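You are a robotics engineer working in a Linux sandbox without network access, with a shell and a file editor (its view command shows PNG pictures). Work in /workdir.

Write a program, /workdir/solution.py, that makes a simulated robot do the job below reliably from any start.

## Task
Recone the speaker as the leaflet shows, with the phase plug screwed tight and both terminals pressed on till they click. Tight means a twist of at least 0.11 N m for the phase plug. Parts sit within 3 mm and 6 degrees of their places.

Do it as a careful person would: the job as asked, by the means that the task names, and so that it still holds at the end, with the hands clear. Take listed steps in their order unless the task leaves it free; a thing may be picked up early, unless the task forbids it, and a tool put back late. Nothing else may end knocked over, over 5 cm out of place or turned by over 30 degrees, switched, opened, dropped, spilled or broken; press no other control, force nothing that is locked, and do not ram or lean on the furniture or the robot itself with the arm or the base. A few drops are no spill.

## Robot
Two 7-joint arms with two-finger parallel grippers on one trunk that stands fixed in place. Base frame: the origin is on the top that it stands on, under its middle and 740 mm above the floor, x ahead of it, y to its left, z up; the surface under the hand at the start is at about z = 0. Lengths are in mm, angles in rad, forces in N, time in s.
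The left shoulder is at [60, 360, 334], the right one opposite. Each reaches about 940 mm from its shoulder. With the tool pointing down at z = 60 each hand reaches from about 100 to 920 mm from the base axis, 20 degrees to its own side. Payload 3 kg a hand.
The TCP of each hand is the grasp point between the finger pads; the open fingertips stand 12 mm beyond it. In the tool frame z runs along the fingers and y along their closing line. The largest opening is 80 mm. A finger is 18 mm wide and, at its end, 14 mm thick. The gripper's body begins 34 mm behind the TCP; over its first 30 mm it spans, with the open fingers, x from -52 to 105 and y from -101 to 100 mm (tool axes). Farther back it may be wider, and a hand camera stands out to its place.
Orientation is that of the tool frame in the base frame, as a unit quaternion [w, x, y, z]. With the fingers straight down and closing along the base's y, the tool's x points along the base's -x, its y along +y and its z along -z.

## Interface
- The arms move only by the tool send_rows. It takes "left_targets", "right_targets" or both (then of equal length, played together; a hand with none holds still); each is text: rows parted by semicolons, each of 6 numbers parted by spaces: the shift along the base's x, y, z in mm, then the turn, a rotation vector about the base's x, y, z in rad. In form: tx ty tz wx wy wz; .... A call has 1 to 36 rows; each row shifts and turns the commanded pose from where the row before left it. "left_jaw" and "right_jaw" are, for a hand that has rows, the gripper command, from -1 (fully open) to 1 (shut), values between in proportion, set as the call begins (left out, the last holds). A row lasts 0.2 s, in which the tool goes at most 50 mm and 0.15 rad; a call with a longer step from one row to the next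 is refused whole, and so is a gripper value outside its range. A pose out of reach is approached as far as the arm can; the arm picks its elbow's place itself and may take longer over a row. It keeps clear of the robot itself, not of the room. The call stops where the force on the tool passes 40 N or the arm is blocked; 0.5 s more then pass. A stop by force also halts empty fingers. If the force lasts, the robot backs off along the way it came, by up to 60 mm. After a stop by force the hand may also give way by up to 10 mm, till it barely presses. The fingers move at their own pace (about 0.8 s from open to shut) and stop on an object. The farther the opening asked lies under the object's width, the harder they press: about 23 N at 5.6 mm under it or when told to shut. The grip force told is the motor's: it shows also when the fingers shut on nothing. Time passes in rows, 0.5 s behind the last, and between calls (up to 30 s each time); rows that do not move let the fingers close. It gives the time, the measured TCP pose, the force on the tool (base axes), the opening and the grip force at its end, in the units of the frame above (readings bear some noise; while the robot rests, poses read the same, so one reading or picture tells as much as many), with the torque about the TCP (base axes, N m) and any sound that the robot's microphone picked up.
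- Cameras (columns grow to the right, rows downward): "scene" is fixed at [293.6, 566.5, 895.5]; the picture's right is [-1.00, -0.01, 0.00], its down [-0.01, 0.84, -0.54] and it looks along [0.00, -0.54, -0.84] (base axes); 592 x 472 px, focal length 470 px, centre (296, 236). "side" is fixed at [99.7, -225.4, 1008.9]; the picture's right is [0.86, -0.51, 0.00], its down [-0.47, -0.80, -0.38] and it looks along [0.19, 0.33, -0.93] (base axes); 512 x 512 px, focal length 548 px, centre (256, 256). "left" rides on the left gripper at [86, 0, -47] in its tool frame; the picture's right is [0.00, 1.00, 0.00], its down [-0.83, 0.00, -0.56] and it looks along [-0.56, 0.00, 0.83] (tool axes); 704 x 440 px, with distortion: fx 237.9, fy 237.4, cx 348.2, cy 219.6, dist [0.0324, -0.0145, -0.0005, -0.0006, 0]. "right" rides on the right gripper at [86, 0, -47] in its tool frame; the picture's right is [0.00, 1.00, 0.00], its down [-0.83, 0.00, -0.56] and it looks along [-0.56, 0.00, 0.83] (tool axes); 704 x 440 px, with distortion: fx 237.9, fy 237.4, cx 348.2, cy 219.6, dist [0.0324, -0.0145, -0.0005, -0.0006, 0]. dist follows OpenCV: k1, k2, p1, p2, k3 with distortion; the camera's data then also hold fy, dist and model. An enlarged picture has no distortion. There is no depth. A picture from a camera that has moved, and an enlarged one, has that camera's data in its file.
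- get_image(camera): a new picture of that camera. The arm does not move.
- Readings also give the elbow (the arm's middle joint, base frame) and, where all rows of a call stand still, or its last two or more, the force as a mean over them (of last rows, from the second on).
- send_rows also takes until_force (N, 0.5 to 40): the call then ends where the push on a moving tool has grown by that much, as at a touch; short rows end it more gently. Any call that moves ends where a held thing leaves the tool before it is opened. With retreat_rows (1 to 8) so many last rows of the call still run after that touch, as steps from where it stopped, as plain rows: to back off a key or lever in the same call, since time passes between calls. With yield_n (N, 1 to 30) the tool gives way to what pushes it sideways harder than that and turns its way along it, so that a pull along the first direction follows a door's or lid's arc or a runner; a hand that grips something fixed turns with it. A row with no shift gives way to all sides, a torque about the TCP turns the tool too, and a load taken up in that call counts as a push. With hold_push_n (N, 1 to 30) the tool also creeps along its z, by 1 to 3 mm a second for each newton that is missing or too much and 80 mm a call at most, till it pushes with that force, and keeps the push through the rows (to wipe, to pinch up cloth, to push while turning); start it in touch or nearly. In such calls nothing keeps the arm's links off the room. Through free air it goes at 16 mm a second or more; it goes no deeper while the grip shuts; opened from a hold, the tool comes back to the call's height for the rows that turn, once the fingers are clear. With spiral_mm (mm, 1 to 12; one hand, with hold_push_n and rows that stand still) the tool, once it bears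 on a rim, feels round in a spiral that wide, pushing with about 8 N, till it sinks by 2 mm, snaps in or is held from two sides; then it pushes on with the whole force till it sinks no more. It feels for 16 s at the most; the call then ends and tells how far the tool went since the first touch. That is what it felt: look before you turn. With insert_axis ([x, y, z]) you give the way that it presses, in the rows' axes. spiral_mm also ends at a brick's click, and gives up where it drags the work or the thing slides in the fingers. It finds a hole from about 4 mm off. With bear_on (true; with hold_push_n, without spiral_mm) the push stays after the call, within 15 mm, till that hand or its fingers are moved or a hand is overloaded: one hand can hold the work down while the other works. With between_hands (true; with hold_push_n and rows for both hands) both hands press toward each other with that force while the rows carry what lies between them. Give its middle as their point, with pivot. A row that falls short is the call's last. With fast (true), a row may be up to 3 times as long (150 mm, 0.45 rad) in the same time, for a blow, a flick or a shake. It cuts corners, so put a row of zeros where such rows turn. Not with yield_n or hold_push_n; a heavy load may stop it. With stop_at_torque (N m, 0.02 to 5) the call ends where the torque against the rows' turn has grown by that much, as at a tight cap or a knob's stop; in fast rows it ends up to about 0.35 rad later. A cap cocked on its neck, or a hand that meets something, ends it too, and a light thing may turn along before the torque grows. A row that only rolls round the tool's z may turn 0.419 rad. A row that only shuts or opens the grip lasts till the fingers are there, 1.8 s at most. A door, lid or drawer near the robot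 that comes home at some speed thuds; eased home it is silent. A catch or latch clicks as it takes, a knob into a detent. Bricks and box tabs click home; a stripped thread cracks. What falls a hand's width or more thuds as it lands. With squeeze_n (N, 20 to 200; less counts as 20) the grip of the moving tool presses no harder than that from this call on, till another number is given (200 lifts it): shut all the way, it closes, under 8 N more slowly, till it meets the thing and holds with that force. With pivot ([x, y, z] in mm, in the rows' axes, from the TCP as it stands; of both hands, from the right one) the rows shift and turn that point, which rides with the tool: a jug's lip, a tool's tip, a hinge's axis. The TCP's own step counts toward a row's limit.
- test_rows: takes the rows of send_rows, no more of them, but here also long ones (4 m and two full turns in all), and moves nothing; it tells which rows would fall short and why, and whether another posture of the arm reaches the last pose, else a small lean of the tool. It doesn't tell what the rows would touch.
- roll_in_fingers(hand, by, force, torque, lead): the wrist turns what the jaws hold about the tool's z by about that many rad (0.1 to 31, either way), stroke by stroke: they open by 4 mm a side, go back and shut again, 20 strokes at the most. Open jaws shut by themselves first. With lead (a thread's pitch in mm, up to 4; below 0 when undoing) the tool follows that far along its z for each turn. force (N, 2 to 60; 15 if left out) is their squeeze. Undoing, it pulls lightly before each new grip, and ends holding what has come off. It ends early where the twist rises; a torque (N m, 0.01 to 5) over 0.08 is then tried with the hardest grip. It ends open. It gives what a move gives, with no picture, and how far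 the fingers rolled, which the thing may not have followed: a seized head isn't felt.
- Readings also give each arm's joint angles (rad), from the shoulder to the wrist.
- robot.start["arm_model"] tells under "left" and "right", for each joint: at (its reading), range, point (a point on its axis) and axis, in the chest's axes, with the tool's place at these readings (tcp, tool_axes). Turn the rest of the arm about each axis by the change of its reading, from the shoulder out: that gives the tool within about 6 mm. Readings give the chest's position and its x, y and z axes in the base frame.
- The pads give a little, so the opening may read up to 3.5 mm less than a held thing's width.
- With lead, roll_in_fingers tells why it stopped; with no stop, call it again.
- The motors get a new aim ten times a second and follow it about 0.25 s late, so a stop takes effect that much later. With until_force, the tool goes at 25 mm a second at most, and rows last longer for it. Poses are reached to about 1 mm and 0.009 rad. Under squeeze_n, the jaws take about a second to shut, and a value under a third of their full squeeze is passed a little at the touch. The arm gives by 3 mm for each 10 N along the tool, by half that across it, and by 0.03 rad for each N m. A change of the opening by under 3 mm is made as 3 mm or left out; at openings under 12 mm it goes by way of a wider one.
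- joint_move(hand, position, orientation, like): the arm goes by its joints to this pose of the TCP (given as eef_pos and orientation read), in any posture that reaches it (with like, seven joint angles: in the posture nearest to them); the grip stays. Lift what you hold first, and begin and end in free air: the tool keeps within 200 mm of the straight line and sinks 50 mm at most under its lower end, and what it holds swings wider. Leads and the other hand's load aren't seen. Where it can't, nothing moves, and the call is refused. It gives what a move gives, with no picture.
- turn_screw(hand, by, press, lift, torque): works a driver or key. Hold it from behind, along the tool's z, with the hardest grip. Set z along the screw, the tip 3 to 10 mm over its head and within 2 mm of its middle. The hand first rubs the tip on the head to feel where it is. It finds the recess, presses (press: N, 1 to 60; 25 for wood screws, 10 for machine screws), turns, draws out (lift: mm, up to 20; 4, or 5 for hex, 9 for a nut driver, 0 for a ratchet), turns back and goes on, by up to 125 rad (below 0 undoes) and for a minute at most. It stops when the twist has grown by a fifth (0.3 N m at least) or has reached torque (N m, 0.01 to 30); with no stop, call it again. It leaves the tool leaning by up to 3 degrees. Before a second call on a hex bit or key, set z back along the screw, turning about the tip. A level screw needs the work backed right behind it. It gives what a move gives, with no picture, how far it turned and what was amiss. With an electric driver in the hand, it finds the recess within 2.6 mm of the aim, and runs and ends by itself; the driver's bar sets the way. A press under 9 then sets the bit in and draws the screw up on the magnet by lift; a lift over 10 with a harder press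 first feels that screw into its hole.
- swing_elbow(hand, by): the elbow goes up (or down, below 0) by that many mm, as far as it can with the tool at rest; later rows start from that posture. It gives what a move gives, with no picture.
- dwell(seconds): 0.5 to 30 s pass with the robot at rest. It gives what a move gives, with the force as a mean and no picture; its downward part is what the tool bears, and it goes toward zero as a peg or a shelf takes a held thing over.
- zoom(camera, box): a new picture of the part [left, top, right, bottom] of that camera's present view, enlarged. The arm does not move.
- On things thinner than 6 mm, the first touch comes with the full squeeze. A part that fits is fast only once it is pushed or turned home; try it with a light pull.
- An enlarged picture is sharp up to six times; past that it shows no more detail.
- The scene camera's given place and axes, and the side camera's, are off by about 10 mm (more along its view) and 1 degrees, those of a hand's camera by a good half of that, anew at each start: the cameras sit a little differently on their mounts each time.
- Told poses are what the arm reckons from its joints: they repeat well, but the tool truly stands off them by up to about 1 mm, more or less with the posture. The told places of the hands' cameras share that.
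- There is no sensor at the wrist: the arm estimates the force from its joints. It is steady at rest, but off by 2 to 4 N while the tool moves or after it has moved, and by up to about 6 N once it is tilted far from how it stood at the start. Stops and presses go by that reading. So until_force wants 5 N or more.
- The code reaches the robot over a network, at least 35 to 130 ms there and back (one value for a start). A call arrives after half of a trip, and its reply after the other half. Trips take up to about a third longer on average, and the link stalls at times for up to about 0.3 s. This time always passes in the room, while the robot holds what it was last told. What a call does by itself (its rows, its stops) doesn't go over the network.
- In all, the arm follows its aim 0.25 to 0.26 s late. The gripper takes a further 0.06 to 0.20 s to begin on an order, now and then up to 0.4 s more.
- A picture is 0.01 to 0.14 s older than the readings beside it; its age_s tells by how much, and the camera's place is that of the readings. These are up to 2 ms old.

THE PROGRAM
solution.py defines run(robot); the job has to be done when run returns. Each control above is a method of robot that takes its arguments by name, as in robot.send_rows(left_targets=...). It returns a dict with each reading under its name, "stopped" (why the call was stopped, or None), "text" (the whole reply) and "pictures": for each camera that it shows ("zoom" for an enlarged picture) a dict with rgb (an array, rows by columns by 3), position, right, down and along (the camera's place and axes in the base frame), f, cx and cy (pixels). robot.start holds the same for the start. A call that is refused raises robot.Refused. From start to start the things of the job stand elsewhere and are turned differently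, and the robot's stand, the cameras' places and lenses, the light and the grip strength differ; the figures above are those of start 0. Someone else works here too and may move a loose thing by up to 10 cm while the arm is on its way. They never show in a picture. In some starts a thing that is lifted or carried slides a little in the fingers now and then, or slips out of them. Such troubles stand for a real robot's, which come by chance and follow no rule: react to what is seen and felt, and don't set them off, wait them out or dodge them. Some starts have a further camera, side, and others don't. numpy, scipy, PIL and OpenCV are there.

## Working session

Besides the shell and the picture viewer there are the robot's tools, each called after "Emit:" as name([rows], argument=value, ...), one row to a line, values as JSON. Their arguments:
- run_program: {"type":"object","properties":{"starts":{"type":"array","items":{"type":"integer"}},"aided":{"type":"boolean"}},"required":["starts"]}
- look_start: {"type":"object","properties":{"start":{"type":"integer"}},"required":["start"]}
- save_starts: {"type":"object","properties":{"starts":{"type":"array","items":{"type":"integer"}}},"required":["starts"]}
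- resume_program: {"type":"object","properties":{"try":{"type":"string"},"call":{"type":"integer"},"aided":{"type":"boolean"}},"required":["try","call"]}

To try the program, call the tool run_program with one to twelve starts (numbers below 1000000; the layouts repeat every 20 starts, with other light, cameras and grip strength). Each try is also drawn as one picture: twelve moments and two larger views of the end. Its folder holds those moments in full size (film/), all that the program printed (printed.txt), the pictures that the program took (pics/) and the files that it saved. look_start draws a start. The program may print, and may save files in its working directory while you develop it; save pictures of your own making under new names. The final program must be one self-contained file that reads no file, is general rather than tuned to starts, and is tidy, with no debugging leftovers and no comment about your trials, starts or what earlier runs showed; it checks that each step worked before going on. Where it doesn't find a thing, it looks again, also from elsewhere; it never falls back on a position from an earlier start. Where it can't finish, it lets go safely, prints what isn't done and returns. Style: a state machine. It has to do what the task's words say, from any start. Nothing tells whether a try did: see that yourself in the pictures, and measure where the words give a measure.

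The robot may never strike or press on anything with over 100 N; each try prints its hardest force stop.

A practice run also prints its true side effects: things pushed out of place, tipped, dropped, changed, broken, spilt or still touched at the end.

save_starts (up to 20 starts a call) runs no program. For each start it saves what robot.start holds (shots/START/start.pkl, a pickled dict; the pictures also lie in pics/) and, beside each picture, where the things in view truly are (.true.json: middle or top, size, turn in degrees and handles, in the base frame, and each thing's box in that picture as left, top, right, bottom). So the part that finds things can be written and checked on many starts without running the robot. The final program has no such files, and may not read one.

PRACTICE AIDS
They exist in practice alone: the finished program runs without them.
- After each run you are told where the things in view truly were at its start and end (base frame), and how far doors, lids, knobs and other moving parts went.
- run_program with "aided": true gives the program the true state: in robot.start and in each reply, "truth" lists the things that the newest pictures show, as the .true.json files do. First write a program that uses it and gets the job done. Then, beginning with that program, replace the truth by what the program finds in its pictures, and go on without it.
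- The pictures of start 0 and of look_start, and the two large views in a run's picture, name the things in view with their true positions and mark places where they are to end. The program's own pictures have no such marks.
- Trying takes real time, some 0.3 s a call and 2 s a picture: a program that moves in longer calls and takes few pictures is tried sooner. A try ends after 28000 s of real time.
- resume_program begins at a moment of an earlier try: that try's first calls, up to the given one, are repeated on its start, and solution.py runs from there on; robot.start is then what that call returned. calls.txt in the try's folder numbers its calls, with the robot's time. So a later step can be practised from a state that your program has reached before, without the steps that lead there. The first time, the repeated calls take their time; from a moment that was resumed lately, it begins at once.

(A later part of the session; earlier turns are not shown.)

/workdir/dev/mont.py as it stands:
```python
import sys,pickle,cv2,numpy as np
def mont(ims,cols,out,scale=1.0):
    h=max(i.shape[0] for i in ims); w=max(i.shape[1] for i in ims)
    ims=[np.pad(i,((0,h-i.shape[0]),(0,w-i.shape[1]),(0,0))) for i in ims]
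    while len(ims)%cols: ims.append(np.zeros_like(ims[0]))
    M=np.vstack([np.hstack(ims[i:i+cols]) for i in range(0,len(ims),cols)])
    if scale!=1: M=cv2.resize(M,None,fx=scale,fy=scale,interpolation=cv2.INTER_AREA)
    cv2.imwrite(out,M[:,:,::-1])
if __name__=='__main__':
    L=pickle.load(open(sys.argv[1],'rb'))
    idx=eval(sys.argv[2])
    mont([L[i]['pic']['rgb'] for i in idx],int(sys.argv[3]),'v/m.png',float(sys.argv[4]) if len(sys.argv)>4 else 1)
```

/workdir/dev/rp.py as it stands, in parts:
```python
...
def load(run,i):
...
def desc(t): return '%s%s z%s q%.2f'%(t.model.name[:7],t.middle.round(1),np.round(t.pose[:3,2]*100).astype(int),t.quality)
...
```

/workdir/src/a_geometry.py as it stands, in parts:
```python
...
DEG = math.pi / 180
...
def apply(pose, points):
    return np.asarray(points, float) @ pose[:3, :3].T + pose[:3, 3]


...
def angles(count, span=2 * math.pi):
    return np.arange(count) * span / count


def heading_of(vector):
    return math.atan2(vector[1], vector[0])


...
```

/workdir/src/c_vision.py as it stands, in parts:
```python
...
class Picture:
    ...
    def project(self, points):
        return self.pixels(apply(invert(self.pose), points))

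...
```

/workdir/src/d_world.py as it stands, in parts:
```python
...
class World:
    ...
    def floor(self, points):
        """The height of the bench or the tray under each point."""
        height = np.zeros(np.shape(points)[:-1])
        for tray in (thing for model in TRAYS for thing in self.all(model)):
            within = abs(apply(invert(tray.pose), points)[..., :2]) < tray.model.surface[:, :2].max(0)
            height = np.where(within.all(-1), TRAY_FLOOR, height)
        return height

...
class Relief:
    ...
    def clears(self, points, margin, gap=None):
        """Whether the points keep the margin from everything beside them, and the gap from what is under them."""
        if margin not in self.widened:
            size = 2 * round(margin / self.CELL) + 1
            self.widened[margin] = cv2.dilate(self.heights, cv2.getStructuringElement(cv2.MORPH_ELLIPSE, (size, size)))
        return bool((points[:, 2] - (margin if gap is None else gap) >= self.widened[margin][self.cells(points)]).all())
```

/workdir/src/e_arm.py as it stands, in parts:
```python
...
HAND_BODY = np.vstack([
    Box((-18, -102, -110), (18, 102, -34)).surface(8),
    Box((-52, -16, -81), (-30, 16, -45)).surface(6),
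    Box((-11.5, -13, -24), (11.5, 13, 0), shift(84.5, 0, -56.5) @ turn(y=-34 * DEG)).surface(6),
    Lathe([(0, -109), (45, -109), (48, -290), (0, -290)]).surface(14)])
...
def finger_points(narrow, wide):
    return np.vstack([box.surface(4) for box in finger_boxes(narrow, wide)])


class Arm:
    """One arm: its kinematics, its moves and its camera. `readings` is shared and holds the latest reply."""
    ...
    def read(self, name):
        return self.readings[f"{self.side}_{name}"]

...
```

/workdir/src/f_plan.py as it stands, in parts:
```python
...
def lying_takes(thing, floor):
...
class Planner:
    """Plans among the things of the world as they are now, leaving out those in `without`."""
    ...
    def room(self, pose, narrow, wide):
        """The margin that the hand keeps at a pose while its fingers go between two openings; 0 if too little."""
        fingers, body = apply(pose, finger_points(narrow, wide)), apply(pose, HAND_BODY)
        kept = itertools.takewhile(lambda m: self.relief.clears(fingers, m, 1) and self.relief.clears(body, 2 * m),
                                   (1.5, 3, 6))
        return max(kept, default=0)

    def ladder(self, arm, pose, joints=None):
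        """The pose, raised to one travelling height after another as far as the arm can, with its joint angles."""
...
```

```bash
cd /workdir && cat src/f_plan.py; cat dev/hooks.py; cat dev/sl.sh; cat dev/build.sh
```

```text
# ---------------------------------------------------------------------------------------------
# Planning: where to look from, how to take a thing, where to put it, and by which way
# ---------------------------------------------------------------------------------------------

SEAT, TURN, SHIFT = range(3)
TRAVEL_HEIGHTS = (0, 90, 130, 170, 210, 260)
TRAVEL_MARGIN = 21
JOINT_LEVERS = np.array([500, 200, 100, 150, 100, 150, 260])
SET_DOWN_AREA = (200, -330), (470, 430)


@dataclass
class Take:
    """A way to take a thing: to seat it, to turn it by a quarter, or to shift it to where it can be taken better."""
    purpose: int
    model: Model
    hold: np.ndarray
    width: float
    end_tilts: tuple = ()
    cost: float = 0.0
    arm: Arm = None
    opening: float = 0.0

    @property
    def release(self):
        return self.width + self.model.grip.release - self.model.grip.width


def tip_depth(tilt):
    """How far under the tool's point the fingers reach at this tilt."""
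    return FINGERTIP * math.cos(tilt) + PAD_HALF_WIDTH * abs(math.sin(tilt))


def quarter_turn(tilt):
    """The tilts at which to set down a cylinder; it drops by the last few degrees of the turn itself."""
    return tuple(tilt - math.copysign(90 - left, tilt) * DEG for left in (0, 6, 12))


def upright_takes(thing):
    model, grip = thing.model, thing.model.grip
    spots = [(turn(z=angle), 0) for angle in angles(24)]
    if model is GASKET:
        spots = [(shift(-GASKET_RADIUS) @ turn(z=aside * DEG) @ shift(GASKET_RADIUS) @ turn(z=way * DEG), abs(aside) / 5)
                 for aside in (0, 15, -15, 28, -28) for way in (90, -90)]
    for (spot, cost), tilt in itertools.product(spots, np.radians([0, 20, -20, 35, -30])):
        hold = spot @ shift(-grip.ahead, 0, grip.height + tip_depth(tilt) - FINGERTIP) @ pointing(0, tilt)
        yield Take(SHIFT if tilt else SEAT, model, hold, grip.width, (tilt,), cost + abs(tilt))


def upside_down_takes(thing):
    model = thing.model
    for heading, tilt in itertools.product(angles(12), np.radians([48, -30])):
        aside = math.copysign(max(0, tip_depth(tilt) + 2 - model.radius), tilt)
        pose = thing.flipped().pose @ turn(z=heading) @ shift(aside, 0, max(17, 0.55 * model.height)) @ pointing(0, tilt)
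        yield Take(TURN, model, invert(thing.pose) @ pose, model.grip.width, quarter_turn(tilt))


def lying_takes(thing, floor):
    model, heading = thing.model, heading_of(thing.pose[:3, 2])

    def hold(along, facing, tilt, aside=0):
        x, y, z = apply(thing.pose, (0, 0, along))
        pose = shift(x, y, max(z, floor + 2 + tip_depth(tilt))) @ turn(z=heading + facing) @ shift(aside)
        return invert(thing.pose) @ pose @ pointing(0, tilt)

    for tilt, share in itertools.product(np.radians([48, 42, 36, -30, -24]), (0.55, 0.68)):
        yield Take(TURN, model, hold(max(17, share * model.height), math.pi * (tilt < 0), tilt), model.grip.width,
                   quarter_turn(tilt), 3 * share - abs(tilt))
    for tilt, facing in itertools.product(np.radians([0, 20, -20, 35, -30, 48]), (0, math.pi)):
        for share in (0.5, 0.38, 0.62):
            yield Take(SHIFT, model, hold(share * model.height, facing, tilt), model.grip.width, (tilt,),
                       abs(tilt) + 5 * abs(share - 0.5))
        for aside in (0, 5, -5) if model is not PLUG else ():
            yield Take(SHIFT, model, hold(model.height / 2, facing + 90 * DEG, tilt, aside), model.height, (tilt,),
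                       abs(tilt) + abs(aside) / 5 + 0.5)


def strain(arm, pose):
    """A rough cost of a pose: least at middle reach, with the hand turned the way that the arm points."""
    bearing = heading_of(pose[:3, 3] - arm.shoulder) + 90 * DEG
    twist = math.remainder(heading_of(pose[:3, 1]) - bearing, 2 * math.pi)
    return ((arm.distance_to(pose[:3, 3]) - 520) / 170) ** 2 + 0.3 * twist ** 2


class Planner:
    """Plans among the things of the world as they are now, leaving out those in `without`."""

    def __init__(self, arms, world, *without):
        self.arms, self.world, self.relief = arms, world, Relief(world, *without)
        self.surroundings = Relief(world, *without, *FIXTURES)

    def room(self, pose, narrow, wide):
        """The margin that the hand keeps at a pose while its fingers go between two openings; 0 if too little."""
        fingers, body = apply(pose, finger_points(narrow, wide)), apply(pose, HAND_BODY)
        kept = itertools.takewhile(lambda m: self.relief.clears(fingers, m, 1) and self.relief.clears(body, 2 * m),
                                   (1.5, 3, 6))
        return max(kept, default=0)

    def ladder(self, arm, pose, joints=None):
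        """The pose, raised to one travelling height after another as far as the arm can, with its joint angles."""
        for height in TRAVEL_HEIGHTS:
            rung = raised(pose, max(0, height - pose[2, 3]))
            joints = arm.solve(rung, joints)
            if joints is None or not self.surroundings.clears(arm.links(joints), 12):
                return
            yield rung, joints

    def reaches(self, arm, pose):
        return len(list(itertools.islice(self.ladder(arm, pose), 4))) == 4

    def routes(self, arm, goal, load):
        """Clear ways to the goal, the lowest first. Each has three legs: up, across and down.

        On the way across, the tool turns as an even move of the joints would turn it, and goes
        either straight or round the shoulder.
        """
        starts = list(self.ladder(arm, arm.aim, arm.joints)) or [(arm.aim, arm.joints)]
        ends = list(self.ladder(arm, goal))
        opening = round(arm.read("opening"))
        hand = np.vstack([HAND_BODY, finger_points(opening, opening), load])

        def is_clear(pose, near):
            joints = arm.solve(pose, near) if self.relief.clears(apply(pose, hand), TRAVEL_MARGIN) else None
            return joints is not None and self.surroundings.clears(arm.links(joints), 6)

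        heights = None
        for level in range(len(TRAVEL_HEIGHTS) if ends else 0):
            (start, first), (end, last) = starts[:level + 1][-1], ends[:level + 1][-1]
            if heights != (start[2, 3], end[2, 3]):
                heights = start[2, 3], end[2, 3]
                path = np.linspace(first, last, int(abs(last - first) @ JOINT_LEVERS / 36) + 2)
                arc = [arm.chain(joints)[0] for joints in path]
                line = np.linspace(start[:3, 3], end[:3, 3], len(path))
                for across in ([shift(*point - pose[:3, 3]) @ pose for point, pose in zip(line, arc)], arc):
                    if all(map(is_clear, across, path)):
                        yield [start], [*across[1:-1], end], [goal]

    def view(self, arm, point, heading, elevation, distance):
        """The pose from which the arm's camera looks at a point; None if the arm cannot go there."""
        pose = pointing(heading, elevation - math.asin(arm.eye[2, 2]))
        eye = pose @ arm.eye
        pose = shift(*point - distance * eye[:3, 2] - eye[:3, 3]) @ pose
        hand = apply(pose, np.vstack([HAND_BODY, finger_points(80, 80)]))
        return pose if self.relief.clears(hand, TRAVEL_MARGIN) and self.reaches(arm, pose) else None

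    def views(self, thing, arms, wanted):
        """Arms and poses from which to see a thing well, the best first. A lying cylinder is seen along its axis."""
        def cost(option):
            arm, heading, (elevation, distance) = option
            across = math.sin(heading - heading_of(axis)) ** 2 * (abs(axis[2]) < 0.5)
            return strain(arm, shift(*thing.middle) @ pointing(heading)) + 6 * across + abs(distance - wanted) / 30

        axis, others = thing.pose[:3, 2], self.world.others(thing)
        stands = [(58 * DEG, 190), (50 * DEG, 215), (70 * DEG, 230), (58 * DEG, 270), (85 * DEG, 290), (45 * DEG, 330)]
        for arm, heading, stand in sorted(itertools.product(arms, angles(18), stands), key=cost):
            pose = self.view(arm, thing.middle, heading, *stand)
            if pose is not None:
                eye = (pose @ arm.eye)[:3, 3]
                if thing in self.world.speaker or np.any([t.hides(thing.points, eye) for t in others], 0).mean() < 0.4:
                    yield arm, pose

    def takes(self, thing, seats):
        """The ways to take a thing after which it can also be put somewhere, the best first."""
        model, upward = thing.model, thing.pose[2, 2]
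        if upward > 0.8:
            ways = upright_takes(thing)
        elif model.rolls:
            ways = upside_down_takes(thing) if upward < -0.8 else lying_takes(thing, self.world.floor(thing.middle))
        else:
            ways = ()
        options = []
        for way in ways:
            pose = thing.pose @ way.hold
            for opening, penalty in ((way.width + model.grip.approach - model.grip.width, 0), (way.release, 1)):
                room = self.room(pose, way.width, opening)
                options += [replace(way, arm=arm, opening=opening, cost=way.cost + penalty + 6 / room + strain(arm, pose))
                            for arm in self.arms if room]
        for take in sorted(options, key=lambda t: (t.purpose, t.cost)):
            if self.reaches(take.arm, thing.pose @ take.hold):
                ends = self.seatings(take, seats) if take.purpose == SEAT else self.set_downs(take, thing.middle)
                if next(ends, None) is not None:
                    yield take

    def seatings(self, take, seats):
        """The seats that a take allows, each with a turn of the part about its axis, the best first."""
        options = []
        for seat, spin in itertools.product(seats, [0] if take.model.yaws else angles(36)):
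            pose = self.world.place(seat) @ turn(z=spin) @ take.hold
            room = seat.model is take.model and self.room(pose, take.release, take.release)
            if room:
                mouth = raised(self.world.place(seat), seat.entry)[None, :3, 3]
                eye = (raised(pose, seat.entry) @ take.arm.eye)[:3, 3]
                hidden = any(thing.hides(mouth, eye)[0] for thing in self.world.speaker)
                options.append((3 / room + 3 * hidden + strain(take.arm, pose), seat, spin, pose))
        for _, seat, spin, pose in sorted(options, key=lambda option: option[0]):
            if self.reaches(take.arm, pose):
                yield seat, spin

    @cached_property
    def free_places(self):
        """Level places on the bench and in the trays, each with the radius that is free around it."""
        places = grid(*SET_DOWN_AREA, 30).reshape(-1, 3)
        places[:, 2] = self.world.floor(places)
        level = self.relief.heights <= TRAY_FLOOR
        free = cv2.distanceTransform(level.astype(np.uint8), cv2.DIST_L2, 5) * Relief.CELL
        return places, free[self.relief.cells(places)]

    def set_downs(self, take, origin):
        """Tool poses at which a take can set its thing down, in the open and in easy reach, the best first."""
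        model, arm = take.model, take.arm
        places, free = self.free_places
        cost = (length(places - origin) / 300 + ((length((places - arm.shoulder)[:, :2]) - 520) / 130) ** 2
                - np.minimum(free, 80) / 25 - places[:, 2] / 3)
        cost[(free < model.reach + 15) | (length(places - origin) < 50 * (take.purpose == SHIFT))] = np.inf
        for place in places[np.argsort(cost)[:min(10, np.isfinite(cost).sum())]]:
            options = []
            for heading, (rank, tilt) in itertools.product(angles(12), enumerate(take.end_tilts)):
                thing = Thing(model, pointing(heading, tilt) @ invert(take.hold))
                pose = shift(*place - (*thing.middle[:2], thing.points[:, 2].min())) @ pointing(heading, tilt)
                room = self.room(pose, take.release, take.release)
                if room:
                    options.append((9 / room + rank / 2 + strain(arm, pose), pose))
            for _, pose in sorted(options, key=lambda option: option[0]):
                if self.reaches(arm, pose) and self.can_go_on(Thing(model, pose @ invert(take.hold))):
                    yield pose

    def can_go_on(self, thing):
        """Whether a cylinder that is left lying like this can be stood up from there."""
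        if abs(thing.pose[2, 2]) > 0.8:
            return True
        turns = (way for way in lying_takes(thing, self.world.floor(thing.middle)) if way.purpose == TURN)
        return any(self.room(thing.pose @ way.hold, way.width, way.model.grip.approach) >= 3
                   and any(self.reaches(arm, thing.pose @ way.hold) for arm in self.arms) for way in turns)


# ======================= development hooks =======================
import pickle, time, traceback, re
np.set_printoptions(precision=1, suppress=True, linewidth=250)
_log = open('dev.log', 'w'); _snaps = []; _J = [None]; _ncalls = [0]
def LOG(*a):
    _log.write(' '.join(str(x) for x in a) + '\n'); _log.flush()
def _d(p): return '(%.1f %.1f %.1f h%.0f t%.0f)' % (*p[:3, 3], (heading_of(p[:3, 1]) / DEG - 90 + 180) % 360 - 180, math.degrees(math.asin(np.clip(p[2, 0], -1, 1))))
def _truth(thing):
    T = [t for t in _J[0].readings.get('truth', []) if 'centre' in t and thing.model.name in t['name']]
    if not T: return ''
    p = apply(thing.pose, thing.model.surface); loc = (thing.model.surface.min(0) + thing.model.surface.max(0)) / 2
    c = apply(thing.pose, loc); t = min(T, key=lambda t: length(c - t['centre']))
    return 'err%s tilt%s' % (c - t['centre'], t.get('tilt'))
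def _t(t): return '%s%s z%s q%.2f %s' % (t.model.name[:7], t.middle, np.round(t.pose[:3, 2] * 100).astype(int), t.quality, _truth(t))
def _wrap(cls, name, after):
    f = getattr(cls, name)
    def g(self, *a, **k):
        r = f(self, *a, **k); after(self, r, *a, **k); return r
    g.__name__ = name
    setattr(cls, name, g)
def _call(self, r, control, **k):
    _ncalls[0] += 1
    extra = [l for l in r['text'].split('\n') if not l.startswith(('t:', 'left_', 'right_', 'chest', 'left joints', 'right joints', 'stops so far', 'hardest press', 'truth', 'age_s'))]
    if control != 'zoom' and (extra or r['stopped']):
        LOG('    !', control, _d(self.pose), 'F', self.read('force'), 'op', self.read('opening'), r['stopped'], [e[:150].replace("the force on the tool changed by as much as was asked; the commanded pose now lies on the row's line, as far along as the tool got", 'touch') for e in extra])
_wrap(Arm, 'call', _call)
def _look(self, pic, *a, **k):
    j = _J[0]
    _snaps.append(dict(state=_state[0], side=self.side, t=j.readings['t'], told=pic.told, focal=pic.focal, centre=pic.centre, rgb=cv2.imencode('.png', pic.rgb.astype(np.uint8))[1], mount=self.camera.mount.copy(), cast=self.camera.cast, cal=self.camera.calibrated,
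        tool=self.pose, opening=self.read('opening'), things=[(t.model.name, t.pose.copy(), t.quality, t in j.world.seated.values(), t is j.part) for t in j.world.things], truth=j.readings.get('truth'), joints=self.joints, hold=None if j.take is None else j.take.hold.copy()))
    LOG('    pic', len(_snaps) - 1, self.side[0], _d(self.pose))
_wrap(Arm, 'look', _look)
_tr = Arm.can_follow
def _cf(self, legs):
    real = self.robot.test_rows; box = []
    class R:
        Refused = self.robot.Refused
        def test_rows(s, **k):
            r = real(**k); box.append(r['text']); return r
    rob, self.robot = self.robot, R()
    try: ok = _tr(self, legs)
    finally: self.robot = rob
    if not ok: LOG('    test fails', self.side[0], _d(legs[1][-1]), _d(legs[-1][-1]), len(legs[1]), re.sub(r'\s+', ' ', box[0])[:170] if box else 'refused')
    return ok
Arm.can_follow = _cf
_wrap(Job, 'travel', lambda s, r, arm, goal, *a, **k: r or LOG('    no travel', arm.side[0], _d(goal)))
_wrap(Job, 'calibrate', lambda s, r, arm: LOG('  calibrated', arm.side, r, difference(np.eye(4), arm.camera.mount) * [1, 1, 1, 1e3, 1e3, 1e3], _t(s.world.speaker[0])))
_wrap(Job, 'sees_part', lambda s, r: LOG('  sees', r, _t(s.part)))
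_wrap(Job, 'measure_hold', lambda s, r, *a: LOG('  hold', r, 'op', s.arm.read('opening'), apply(invert(s.arm.pose), s.part.middle), 'lean %.1f' % (lean(s.part.pose) / DEG), _t(s.part)))
_wrap(World, 'follow_speaker', lambda s, r, *a: LOG('  speaker', r, s.speaker[0].pose[:3, 3], 'yaw %.2f q%.2f' % (heading_of(s.speaker[0].pose[:3, 0]) / DEG, s.speaker[0].quality)))
_wrap(World, 'pin_down', lambda s, r, p, t: LOG('  pin', r, _t(t)))
_wrap(World, 'sits', lambda s, r, p, t, seat: LOG('  sits', r, t.middle - Thing(t.model, s.place(seat)).middle, _t(t)))
_state = ['']
def run(robot):
    job = _J[0] = Job(robot)
    state = job.survey
    try:
        while state:
            name = _state[0] = state.__name__
            if name != 'choose': LOG('%s t=%.0f cpu=%.0f' % (name.upper(), job.readings['t'], time.process_time()), job.part.model.name if job.part else '', ('%s %s w%.0f o%.0f' % ('STX'[job.take.purpose], job.arm.side, job.take.width, job.take.opening)) if name == 'pick' else '')
            state = state()
            if name == 'survey':
                for t in job.world.things[3:]: LOG('   ', _t(t))
            if name in ('insert', 'screw', 'press'):
                LOG('  left %.1f' % (job.arm.pose[2, 3] - job.seat_pose[2, 3]), 'F', job.arm.read('force'), job.fastened)
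    except Exception:
        LOG(traceback.format_exc()); print('crash')
    finally:
        pickle.dump(_snaps, open('snaps.pkl', 'wb'))
#!/bin/bash
# short log
for r in "$@"; do for d in /workdir/runs/$r*; do echo "== $d"; python3 /workdir/dev/sl.py $d/dev.log; done; done
#!/bin/bash
cd /workdir; cat src/*.py > solution.py; [ "$1" != final ] && cat dev/hooks.py >> solution.py; python3 -m py_compile solution.py && wc -l solution.py
```

```bash
cd /workdir && cat dev/rp.py; ls; ls dev; nproc; cat dev/layouts.py
```

```text
import sys,pickle,glob,time
sys.path.insert(0,'dev')
from mont import mont
exec(''.join(open(f).read() for f in sorted(glob.glob('src/*.py'))))
np.set_printoptions(precision=2,suppress=True,linewidth=220)
MODELS={m.name:m for m in [*PARTS,PEG,BASKET,LEAFLET,*TRAYS]}
_c={}
def snaps(run):
    d=glob.glob('runs/%s*'%run)[0]
    if d not in _c: _c[d]=pickle.load(open(d+'/snaps.pkl','rb'))
    return _c[d]
def load(run,i):
    s=snaps(run)[i]; T=s['told']
    data=dict(right=T[:3,0],down=T[:3,1],along=T[:3,2],position=T[:3,3],f=s['focal'],cx=s['centre'][0]+.5,cy=s['centre'][1]+.5,rgb=cv2.imdecode(s['rgb'],1))
    pic=Picture(data,Camera(s['mount'].copy(),s['cast'],s['cal']),Thing(Model('fingers',finger_boxes(s['opening']-1,s['opening']+3)),s['tool']))
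    w=World(); part=None
    for n,p,q,seated,cur in s['things']:
        if n in MODELS:
            t=Thing(MODELS[n],p.copy(),q); w.things.append(t)
            if seated:
                b=w.all(BASKET)[0]
                w.seated[min((x for st in STEPS for x in st if x.model is t.model),key=lambda x:length((b.pose@x.pose-p)[:3,3]))]=t
            if cur: part=t
    return pic,w,part,s
def draw(pic,things,others=(),im=None,k=1,col=(0,255,0)):
    im=cv2.resize(pic.rgb.astype(np.uint8),None,fx=k,fy=k,interpolation=cv2.INTER_CUBIC) if im is None else im
    for t in things:
        e=Edges(pic,[t],[o for o in list(others)+list(things) if o is not t],0)
        for u in e.pixels: cv2.circle(im,(int(round((u[0]+.5)*k-.5)),int(round((u[1]+.5)*k-.5))),1,col,-1)
    return im
def desc(t): return '%s%s z%s q%.2f'%(t.model.name[:7],t.middle.round(1),np.round(t.pose[:3,2]*100).astype(int),t.quality)
def truth(s,t):
    T=[u for u in s['truth'] or [] if 'centre' in u and t.model.name in u['name']]
    return min(T,key=lambda u:length(t.middle-u['centre'])) if T else None
if __name__=='__main__':
    ims=[]
    for i in eval(sys.argv[2]):
        pic,w,part,s=load(sys.argv[1],i)
        im=draw(pic,w.things[3:]) if len(sys.argv)>5 else pic.rgb.astype(np.uint8)
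        cv2.putText(im,'%d %s'%(i,s['state']),(5,25),0,0.9,(255,255,0),2); ims.append(im)
    mont(ims,int(sys.argv[3]),'v/m.png',float(sys.argv[4]))
__pycache__
dev
pics
runs
shots
solution.py
src
start0
v
build.sh
c1.py
e1.py
e10.py
e2.py
e3.py
e4.py
e5.py
e6.py
e7.py
e8.py
e9.py
g1.py
g2.py
g3.py
hooks.py
hough.py
kin.py
kinonly.py
last.sh
layouts.py
mont.py
mount_r1.pkl
p1.py
p_off.py
rp.py
sl.py
sl.sh
t1.py
t10.py
t11.py
t12.py
t13.py
t14.py
t2.py
t3.py
t4.py
t5.py
t6.py
t7.py
t8.py
t9.py
vis0.py
xlib.py
2
import json,glob,pickle,numpy as np,math
def layouts():
    out={}
    for s in range(20):
        T=[t for f in sorted(glob.glob('shots/%d/pics/*.true.json'%s)) for t in json.load(open(f))['things']]
        for d in glob.glob('runs/007_start*'):
            if int(d.split('start')[1])%20==s:
                for l in pickle.load(open(d+'/log.pkl','rb')): T+=l['truth']
        U=[]
        for t in T:
            if 'centre' in t and not any(u['name']==t['name'] and np.linalg.norm(np.array(u['centre'])-t['centre'])<15 for u in U): U.append(t)
        out[s]=U
    return out
if __name__=='__main__':
  for s,U in layouts().items():
    f=lambda n:' '.join('(%d,%d,%d|%d)'%(*t['centre'],t.get('yaw',0)) for t in U if t['name']==n) or '-'
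    c=[t for t in U if 'cloth' in t['name']]
    print(s,'R',f('red terminal'),'B',f('black terminal'),'P',f('phase plug'),'G',min([(math.hypot(t['centre'][0]-60,t['centre'][1]+360).__round__(),t['centre'][:2]) for t in U if t['name']=='cork gasket'] or [0]),sum(t['name']=='cork gasket' for t in U),'cloth',c and np.array(c[0]['corners']).min(0)[:2],f('green parts tray'))
```

```bash
cd /workdir && ls runs | tail -12; ls v | tail -20; cat dev/sl.py; dev/sl.sh 021 | cut -c1-1500
```

```text
012_start6
013_start6
014_start6
015_start6
016_start2
017_start2
018_start2
019_start19
019_start2
020_start6
021_start15
021_start6
h.png
leaf.png
m.png
m0.png
m1.png
m2.png
m3.png
parts.png
import sys,re
out='';last=None;nt=0
for l in open(sys.argv[1]):
    w=l.split()
    if not w: continue
    if w[0] in('INSPECT','SEARCH','REVIEW','GIVE_UP','FINISH'):
        name=''.join(x[0] for x in w[3:])
        if w[0]!='INSPECT': out+=' '+w[0]
        elif name!=last: out+='\n%s@%s'%(name,w[1][2:]); last=name
        else: out+=' ;'
    elif w[0]=='PICK': out+=' %s%s'%(w[-4],w[-3][0])
    elif w[0] in('SET_DOWN','ALIGN','RELEASE','SCREW','PRESS','CARRY'): out+={'SET_DOWN':' down','ALIGN':'a','RELEASE':' rel','SCREW':' scr','PRESS':' pr','CARRY':' c'}[w[0]]
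    elif w[0]=='left': out+='[%s%s]'%(w[1],'!' if w[-1]=='True' else '')
    elif w[0]=='sits': out+=' ok' if w[1]=='True' else ' NOTSIT'
    elif w[0] in('pin','sees','hold','speaker','calibrated') and 'False' in w[:3]: out+=' NO-'+w[0]
    elif w[0]=='no': out+='~'
    elif w[0]=='test': out+='?'
    elif w[0]=='!' and not re.search('as much as was asked|heard: snap|fingers rolled',l): out+=' {'+l.split('op ',1)[1][:90].strip()+'}'
    elif w[0] in('Traceback','File') or 'Error' in l: out+='\n'+l.strip()
out=re.sub(r'\ng@\d+',' |',out)
print(re.sub(r'[~?]{4,}',lambda m:'<%d~%d?>'%(m.group(0).count('~'),m.group(0).count('?')),out).strip().replace('\n',' / '))
== /workdir/runs/021_start15
vc@81 Sr ca[0.1] ok / s@142 Sl ca[0.7] ok / c@188 Sr ca[0.1] ok | Sl ca[14.0]a[0.6] ok ; Sl ca[1.3] ok ;<17~0?> Xl down rel ; Sr ca[0.9] ok ; Sl ca[-0.2] ok / pp@500 ; ; ; ; ; ; ; ; ; ; ; ; ; GIVE_UP FINISH
== /workdir/runs/021_start6
vc@71 Sr ca[55.8]a {31.8 None ['the right tool went since the first touch: [-2.2, -1.4, 0.1]']}[0.3] ok / s@158 Sl ca[0.7] ok / c@203 Sr ca[-0.3] ok | Sl ca[12.5]a {10.2 None ['the left tool went since the first touch: [4.2, 1.9, -0.2]']}[-0.5] ok ; Sl ca[-0.4] ok ; Sl ca[13.5]a {10.4 stopped in row 3 (left hand): it sank and bears again, or is held from two sides; the}[-0.4] NOTSIT ; Sl ca[0.8] ok ; Sl ca[12.7]a {10.4 stopped in row 3 (left hand): it sank and bears again, or is held from two sides; the}[-0.3] NOTSIT ; Sl ca[13.7]a {10.2 stopped in row 3 (left hand): it sank and bears again, or is held from two sides; the}[-0.1] ok / pp@604~~~ Sr ca[43.9]a {25.0 stopped in row 3 (right hand): it sank and bears again, or is held from two sides; th}[4.1] scr[-1.6!] NOTSIT ; Sr rel ; Sr rel ; Sr rel ; Sr rel ; Sr rel ; Sr rel ; Sr rel ; Sr rel ; Sr rel ; Sr rel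 ; Sr rel ; Sr rel ; Sr rel GIVE_UP FINISH
```

View /workdir/start0/pics/000_scene.png

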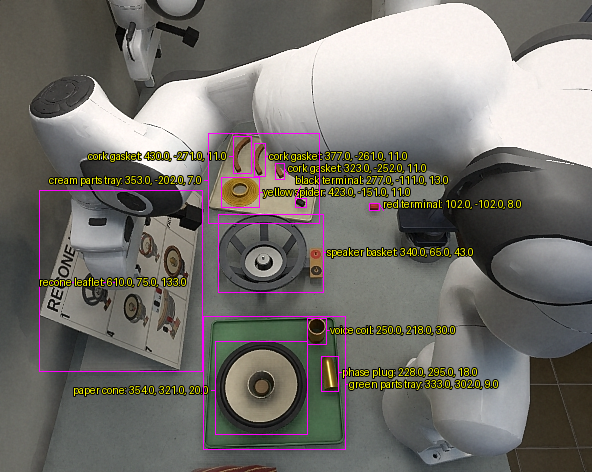

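```bash
cd /workdir && grep -n "phase plug\|phase p" runs/021_start15/dev.log | head -20; sed -n '/INSPECT t=500/,$p' runs/021_start15/dev.log | head -30; cat dev/p_off.py
```

```text
23:    phase p[204.8 266.4  17.9] z[38 93  0] q0.55 err[ 0.8  0.4 -0.1] tilt90
303:INSPECT t=500 cpu=42 phase plug 
306:  pin True phase p[206.6 265.1  17.9] z[35 93  0] q0.86 err[-0.4  0.1 -0.1] tilt90
307:APPROACH t=523 cpu=43 phase plug 
308:INSPECT t=523 cpu=43 phase plug 
311:  pin True phase p[206.8 265.   17.9] z[36 93  0] q0.85 err[-0.2  0.  -0.1] tilt90
312:APPROACH t=528 cpu=45 phase plug 
313:INSPECT t=528 cpu=45 phase plug 
316:  pin True phase p[206.8 265.2  17.9] z[36 93  0] q0.85 err[-0.2  0.2 -0.1] tilt90
317:APPROACH t=533 cpu=46 phase plug 
318:INSPECT t=533 cpu=46 phase plug 
321:  pin True phase p[206.7 265.1  17.9] z[36 93  0] q0.88 err[-0.3  0.1 -0.1] tilt90
322:APPROACH t=538 cpu=47 phase plug 
323:INSPECT t=538 cpu=47 phase plug 
326:  pin True phase p[206.8 265.   17.9] z[36 93  0] q0.86 err[-0.2 -0.  -0.1] tilt90
327:APPROACH t=543 cpu=48 phase plug 
328:INSPECT t=543 cpu=48 phase plug 
331:  pin True phase p[206.8 265.   17.9] z[36 93  0] q0.85 err[-0.2  0.  -0.1] tilt90
332:APPROACH t=548 cpu=49 phase plug 
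333:INSPECT t=548 cpu=49 phase plug 
INSPECT t=500 cpu=42 phase plug 
    pic 91 r (196.8 217.7 141.6 h80 t-5)
    pic 92 r (196.8 217.7 141.6 h80 t-5)
  pin True phase p[206.6 265.1  17.9] z[35 93  0] q0.86 err[-0.4  0.1 -0.1] tilt90
APPROACH t=523 cpu=43 phase plug 
INSPECT t=523 cpu=43 phase plug 
    pic 93 r (196.8 218.5 142.2 h80 t-6)
    pic 94 r (196.8 218.5 142.2 h80 t-6)
  pin True phase p[206.8 265.   17.9] z[36 93  0] q0.85 err[-0.2  0.  -0.1] tilt90
APPROACH t=528 cpu=45 phase plug 
INSPECT t=528 cpu=45 phase plug 
    pic 95 r (197.3 218.2 142.9 h80 t-6)
    pic 96 r (197.3 218.2 142.9 h80 t-6)
  pin True phase p[206.8 265.2  17.9] z[36 93  0] q0.85 err[-0.2  0.2 -0.1] tilt90
APPROACH t=533 cpu=46 phase plug 
INSPECT t=533 cpu=46 phase plug 
    pic 97 r (212.8 218.9 142.3 h100 t-6)
    pic 98 r (212.8 218.9 142.3 h100 t-6)
  pin True phase p[206.7 265.1  17.9] z[36 93  0] q0.88 err[-0.3  0.1 -0.1] tilt90
APPROACH t=538 cpu=47 phase plug 
INSPECT t=538 cpu=47 phase plug 
    pic 99 r (196.1 218.3 142.4 h80 t-6)
    pic 100 r (196.1 218.3 142.4 h80 t-6)
  pin True phase p[206.8 265.   17.9] z[36 93  0] q0.86 err[-0.2 -0.  -0.1] tilt90
APPROACH t=543 cpu=48 phase plug 
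INSPECT t=543 cpu=48 phase plug 
    pic 101 r (196.5 218.9 142.7 h80 t-6)
    pic 102 r (196.5 218.9 142.7 h80 t-6)
  pin True phase p[206.8 265.   17.9] z[36 93  0] q0.85 err[-0.2  0.  -0.1] tilt90
APPROACH t=548 cpu=49 phase plug 
import sys,pickle,glob,time
sys.path.insert(0,'dev')
from layouts import layouts
exec(''.join(open(f).read() for f in sorted(glob.glob('src/[a-f]_*.py'))))
np.set_printoptions(precision=0,suppress=True,linewidth=200)
def world_of(U,flip=0):
    w=World()
    for t in U:
        n=t['name']; c=np.array(t['centre'],float); y=t.get('yaw',0)*DEG+90*DEG
        at=lambda z:shift(c[0],c[1],z)@turn(z=y)
        if 'basket' in n: w.things.append(Thing(BASKET,at(0)@shift(16.7)))
        elif 'leaflet' in n: w.things.append(Thing(LEAFLET,at(0)@shift(-96.5)))
        elif 'tray' in n: w.things.append(Thing(TRAYS['green' in n],at(0)))
        elif 'gasket' in n: w.things.append(Thing(GASKET,at(5)@shift(10)))
        elif 'cloth' in n: w.things.append(Thing(Model('cloth',[Box((-110,-100,0),(110,100,70))]),shift(c[0],c[1])))
        else:
            m=[m for m in PARTS if m.name in n][0]
            if t['tilt']>45: w.things.append(Thing(m,shift(c[0],c[1],c[2]-m.radius if m is PLUG else (5 if c[2]>10 else 0))@turn(z=y-(90*DEG if m is PLUG else 0)+flip*math.pi)@m.rests[1][0]))
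            else: w.things.append(Thing(m,at(5)))
            if m is CONE: w.things.append(Thing(PEG,at(5)))
    return w
def desc(pose): return '(%.0f %.0f h%.0f t%.0f)'%(*pose[:2,3],(heading_of(pose[:3,1])/DEG-90+180)%360-180,math.degrees(math.asin(-pose[2,0]))*-1)
if __name__=='__main__':
  LY=layouts(); st=pickle.load(open('shots/1/start.pkl','rb'))
  arms=[Arm(None,s,st,None) for s in('right','left')]
  for s in eval(sys.argv[1]):
   for flip in (0,1):
    w=world_of(LY[s],flip); out=[]; t0=time.time()
    if not w.all(BASKET): print(s,'no basket'); continue
    for step in STEPS:
        seats=list(step); stuck=[]
        while seats:
            T=[t for m in {x.model for x in seats} for t in w.loose(m) if t not in stuck]
            if not T: break
            t=T[0]; pl=Planner(arms,w,t); show=not flip or t.model in (PLUG,BLACK,RED)
            v=next(Planner(arms,w).views(t,arms),None) if show else 1
            k=next(pl.takes(t,seats),None)
            if k is None: out.append(t.model.name[:3]+' NONE'); stuck.append(t); continue
            g=t.pose@k.hold
            if show and (v is None or k.purpose or pl.room(g,k.width,k.opening)<3 or len(sys.argv)>2): out.append('%s %s%s%s r%g%s'%(t.model.name[:3],'STX'[k.purpose],k.arm.side[0],desc(g),pl.room(g,k.width,k.opening),' NOVIEW' if v is None else ''))
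            if k.purpose==SEAT:
                seat,spin=next(pl.seatings(k,seats)); t.pose=w.place(seat); w.seated[seat]=t; seats.remove(seat)
            else:
                P=next(pl.set_downs(k,t.middle)); t.pose=P@invert(k.hold)
                if len(sys.argv)>2: out[-1]+='>'+desc(P)
                if t.pose[2,2]>.8: t.pose=shift(*t.middle[:2],w.floor(t.middle))
    print(s,flip,'%.0fs'%(time.time()-t0),' | '.join(out),flush=True)
```

```bash
cd /workdir && python3 dev/layouts.py | cut -c1-200
```

```text
0 R (102,-102,8|-92) B (277,-111,13|54) P (228,295,18|-82) G (241, [270.0, -242.0]) 4 cloth [325. 457.] (333,302,9|-88)
1 R (241,-145,13|179) B (169,-210,8|104) P (246,360,18|75) G (251, [280.0, -240.0]) 4 cloth [325. 457.] (345,310,9|-90)
2 R (281,-70,13|-13) B (202,-141,8|-25) P (253,298,36|-90) G (264, [291.0, -232.0]) 4 cloth [] (345,310,9|-90)
3 R (184,-174,8|-106) B (261,-155,13|-113) P (252,347,18|66) G (241, [271.0, -244.0]) 4 cloth [325. 458.] (344,304,9|-90)
4 R (125,-106,8|109) B (113,-144,8|13) P (259,370,18|-49) G (247, [273.0, -234.0]) 4 cloth [325. 457.] (345,310,9|-90)
5 R (252,-163,13|75) B (175,-133,8|67) P (266,335,18|29) G (252, [285.0, -246.0]) 4 cloth [325. 457.] (345,310,9|-90)
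6 R (157,-116,8|-16) B (134,-210,8|-123) P (253,298,36|-90) G (251, [275.0, -231.0]) 4 cloth [325. 457.] (345,310,9|-90)
7 R (132,-152,8|78) B (170,-210,8|-131) P (253,298,36|-90) G (260, [287.0, -233.0]) 4 cloth [] (345,310,9|-90)
8 R (159,-181,8|-75) B (267,-135,13|26) P (239,337,18|-96) G (245, [271.0, -235.0]) 4 cloth [] (345,310,9|-90)
9 R (115,-112,8|99) B (247,-97,13|-144) P (259,297,36|-87) G (218, [252.0, -256.0]) 4 cloth [325. 457.] (350,314,9|-87)
10 R (148,-116,8|-63) B (199,-105,8|144) P (253,298,36|-90) G (241, [271.0, -244.0]) 4 cloth [325. 458.] (345,310,9|-90)
11 R (122,-103,8|-26) B (149,-138,8|175) P (203,298,36|-90) G (214, [228.0, -227.0]) 4 cloth [275. 457.] (295,310,9|-90)
12 R (119,-90,8|82) B (171,-153,8|73) P (245,319,18|70) G (241, [271.0, -244.0]) 4 cloth [] (345,310,9|-90)
13 R (211,-207,8|-179) B (174,-278,8|-79) P (259,220,18|3) G (212, [271.0, -344.0]) 4 cloth [325. 358.] (335,198,9|-90)
14 R (162,-113,8|80) B (252,-124,13|-96) P (253,261,18|-50) G (234, [251.0, -224.0]) 4 cloth [325. 457.] (345,303,9|-89)
15 R (140,-152,8|106) B (41,-138,8|51) P (204,266,18|67) G (187, [227.0, -275.0]) 4 cloth [275. 407.] (301,261,9|-84)
16 R (202,-95,13|168) B (126,-115,8|72) P (197,296,36|-87) G (205, [217.0, -228.0]) 4 cloth [275. 457.] (288,314,9|-87)
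17 R (170,-112,8|-144) B (196,-167,8|41) P (253,298,36|-90) G (260, [286.0, -231.0]) 4 cloth [325. 457.] (345,310,9|-90)
18 R (127,-92,8|-156) B (157,-187,8|158) P (246,293,36|-93) G (250, [272.0, -227.0]) 4 cloth [325. 457.] (339,300,9|-93)
19 R (260,-207,13|-36) B (108,-190,8|133) P (246,193,36|-86) G (201, [258.0, -325.0]) 4 cloth [325. 358.] (337,211,9|-86)
```

```bash
cd /workdir && cat > dev/t15.py <<'E'
exec(open('dev/rp.py').read().split("if __name__")[0])
pic,w,part,s=load('021_start15',93)
st=pickle.load(open('shots/15/start.pkl','rb'))
arms=[Arm(None,x,st,None) for x in('right','left')]
for t in w.things: print(desc(t))
pl=Planner(arms,w,part)
for way in lying_takes(part,w.floor(part.middle)):
    pose=part.pose@way.hold
    print('STX'[way.purpose],pose[:3,3].round(),'h%.0f t%.0f'%((heading_of(pose[:3,1])/DEG-90+180)%360-180,math.degrees(math.asin(pose[2,0]))),pl.room(pose,way.width,way.release),[len(list(pl.ladder(a,pose))) for a in arms])
E
python3 dev/t15.py; python3 dev/rp.py 021_start15 "[91]" 1 1
```

```text
mast[  0.   0. 350.] z[  0   0 100] q0.00
arm bas[ 60. 360. 210.] z[  0   0 100] q0.00
arm bas[  60. -360.  210.] z[  0   0 100] q0.00
basket[306.8  13.5  43.3] z[  0   0 100] q0.55
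leaflet[466.2  37.8 131.9] z[  0   0 100] q0.64
cream t[ 305.  -225.4    6.7] z[  0   0 100] q0.81
green t[304.1 263.4   6.2] z[  0   0 100] q0.48
spider[306.3  12.2  50.5] z[  0   0 100] q0.00
red ter[ 141.8 -150.6    7.5] z[-97 -26   0] q0.72
phase p[206.6 265.1  17.9] z[35 93  0] q0.86
black t[  37.4 -134.7    7.5] z[-80  61   0] q0.46
voice c[306.4  12.8  37.6] z[  0   0 100] q0.00
cone[307.2  12.5  71.2] z[  0   0 100] q0.00
gasket[389.1  11.4  88.3] z[  0   0 100] q0.00
gasket[308.   95.2  88.5] z[  0   0 100] q0.00
gasket[304.6 -69.   90.5] z[ -2  -4 100] q0.00
gasket[224.9  14.3  88.4] z[  0   0 100] q0.75
T [208. 268.  22.] h69 t48 0 [0, 0]
T [211. 276.  22.] h69 t48 0 [0, 0]
T [208. 268.  22.] h69 t42 0 [0, 0]
T [211. 276.  22.] h69 t42 0 [0, 0]
T [208. 268.  22.] h69 t36 0 [6, 0]
T [211. 276.  22.] h69 t36 0 [6, 0]
T [208. 268.  22.] h-111 t-30 0 [6, 0]
T [211. 276.  22.] h-111 t-30 0 [6, 0]
T [208. 268.  22.] h-111 t-24 0 [6, 0]
T [211. 276.  22.] h-111 t-24 0 [6, 0]
X [207. 265.  19.] h69 t-0 0 [6, 0]
X [204. 258.  19.] h69 t-0 0 [6, 0]
X [209. 272.  19.] h69 t-0 0 [6, 0]
X [207. 265.  19.] h-111 t0 0 [6, 0]
X [204. 258.  19.] h-111 t0 0 [6, 0]
X [209. 272.  19.] h-111 t0 0 [6, 0]
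X [207. 265.  21.] h69 t20 0 [6, 0]
X [204. 258.  21.] h69 t20 0 [6, 0]
X [209. 272.  21.] h69 t20 0 [6, 0]
X [207. 265.  21.] h-111 t20 0 [6, 0]
X [204. 258.  21.] h-111 t20 0 [6, 0]
X [209. 272.  21.] h-111 t20 0 [6, 0]
X [207. 265.  21.] h69 t-20 0 [6, 0]
X [204. 258.  21.] h69 t-20 0 [6, 0]
X [209. 272.  21.] h69 t-20 0 [6, 0]
X [207. 265.  21.] h-111 t-20 0 [6, 0]
X [204. 258.  21.] h-111 t-20 0 [6, 0]
X [209. 272.  21.] h-111 t-20 0 [6, 0]
X [207. 265.  22.] h69 t35 0 [6, 0]
X [204. 258.  22.] h69 t35 0 [6, 0]
X [209. 272.  22.] h69 t35 0 [6, 0]
X [207. 265.  22.] h-111 t35 0 [0, 0]
X [204. 258.  22.] h-111 t35 0 [0, 0]
X [209. 272.  22.] h-111 t35 0 [0, 0]
X [207. 265.  22.] h69 t-30 0 [6, 0]
X [204. 258.  22.] h69 t-30 0 [6, 0]
X [209. 272.  22.] h69 t-30 0 [6, 0]
X [207. 265.  22.] h-111 t-30 0 [6, 0]
X [204. 258.  22.] h-111 t-30 0 [6, 0]
X [209. 272.  22.] h-111 t-30 0 [6, 0]
X [207. 265.  22.] h69 t48 0 [0, 0]
X [204. 258.  22.] h69 t48 0 [0, 0]
X [209. 272.  22.] h69 t48 0 [0, 0]
X [207. 265.  22.] h-111 t48 0 [0, 1]
X [204. 258.  22.] h-111 t48 0 [0, 1]
X [209. 272.  22.] h-111 t48 0 [0, 1]
```

View /workdir/v/m.png

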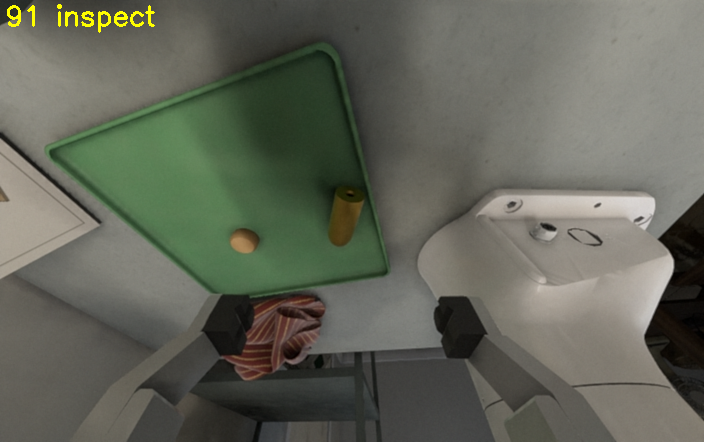

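```bash
cd /workdir && cat > dev/t16.py <<'E'
exec(open('dev/rp.py').read().split("if __name__")[0])
pic,w,part,s=load('021_start15',91)
im=cv2.resize(pic.rgb.astype(np.uint8),None,fx=2,fy=2,interpolation=cv2.INTER_CUBIC)
for r,z,c in [(95,0,(255,0,0)),(73,0,(0,255,0)),(68,60,(0,0,255)),(57,140,(255,255,0))]:
    a=angles(120); P=np.c_[60+r*np.cos(a),360+r*np.sin(a),z+0*a]
    for u in pic.project(P): cv2.circle(im,(int(u[0]*2),int(u[1]*2)),2,c,-1)
mont([im[200:,600:]],1,'v/m.png',1)
pl=Planner([],w,part)
for way in list(lying_takes(part,w.floor(part.middle)))[:14]:
    pose=part.pose@way.hold
    print(pl.relief.clears(apply(pose,finger_points(way.width,way.release)),1.5,1),pl.relief.clears(apply(pose,HAND_BODY),3))
E
python3 dev/t16.py
```

```text
False False
False False
False False
False False
False False
False False
False False
False False
False False
False False
False False
False False
False False
False False
```

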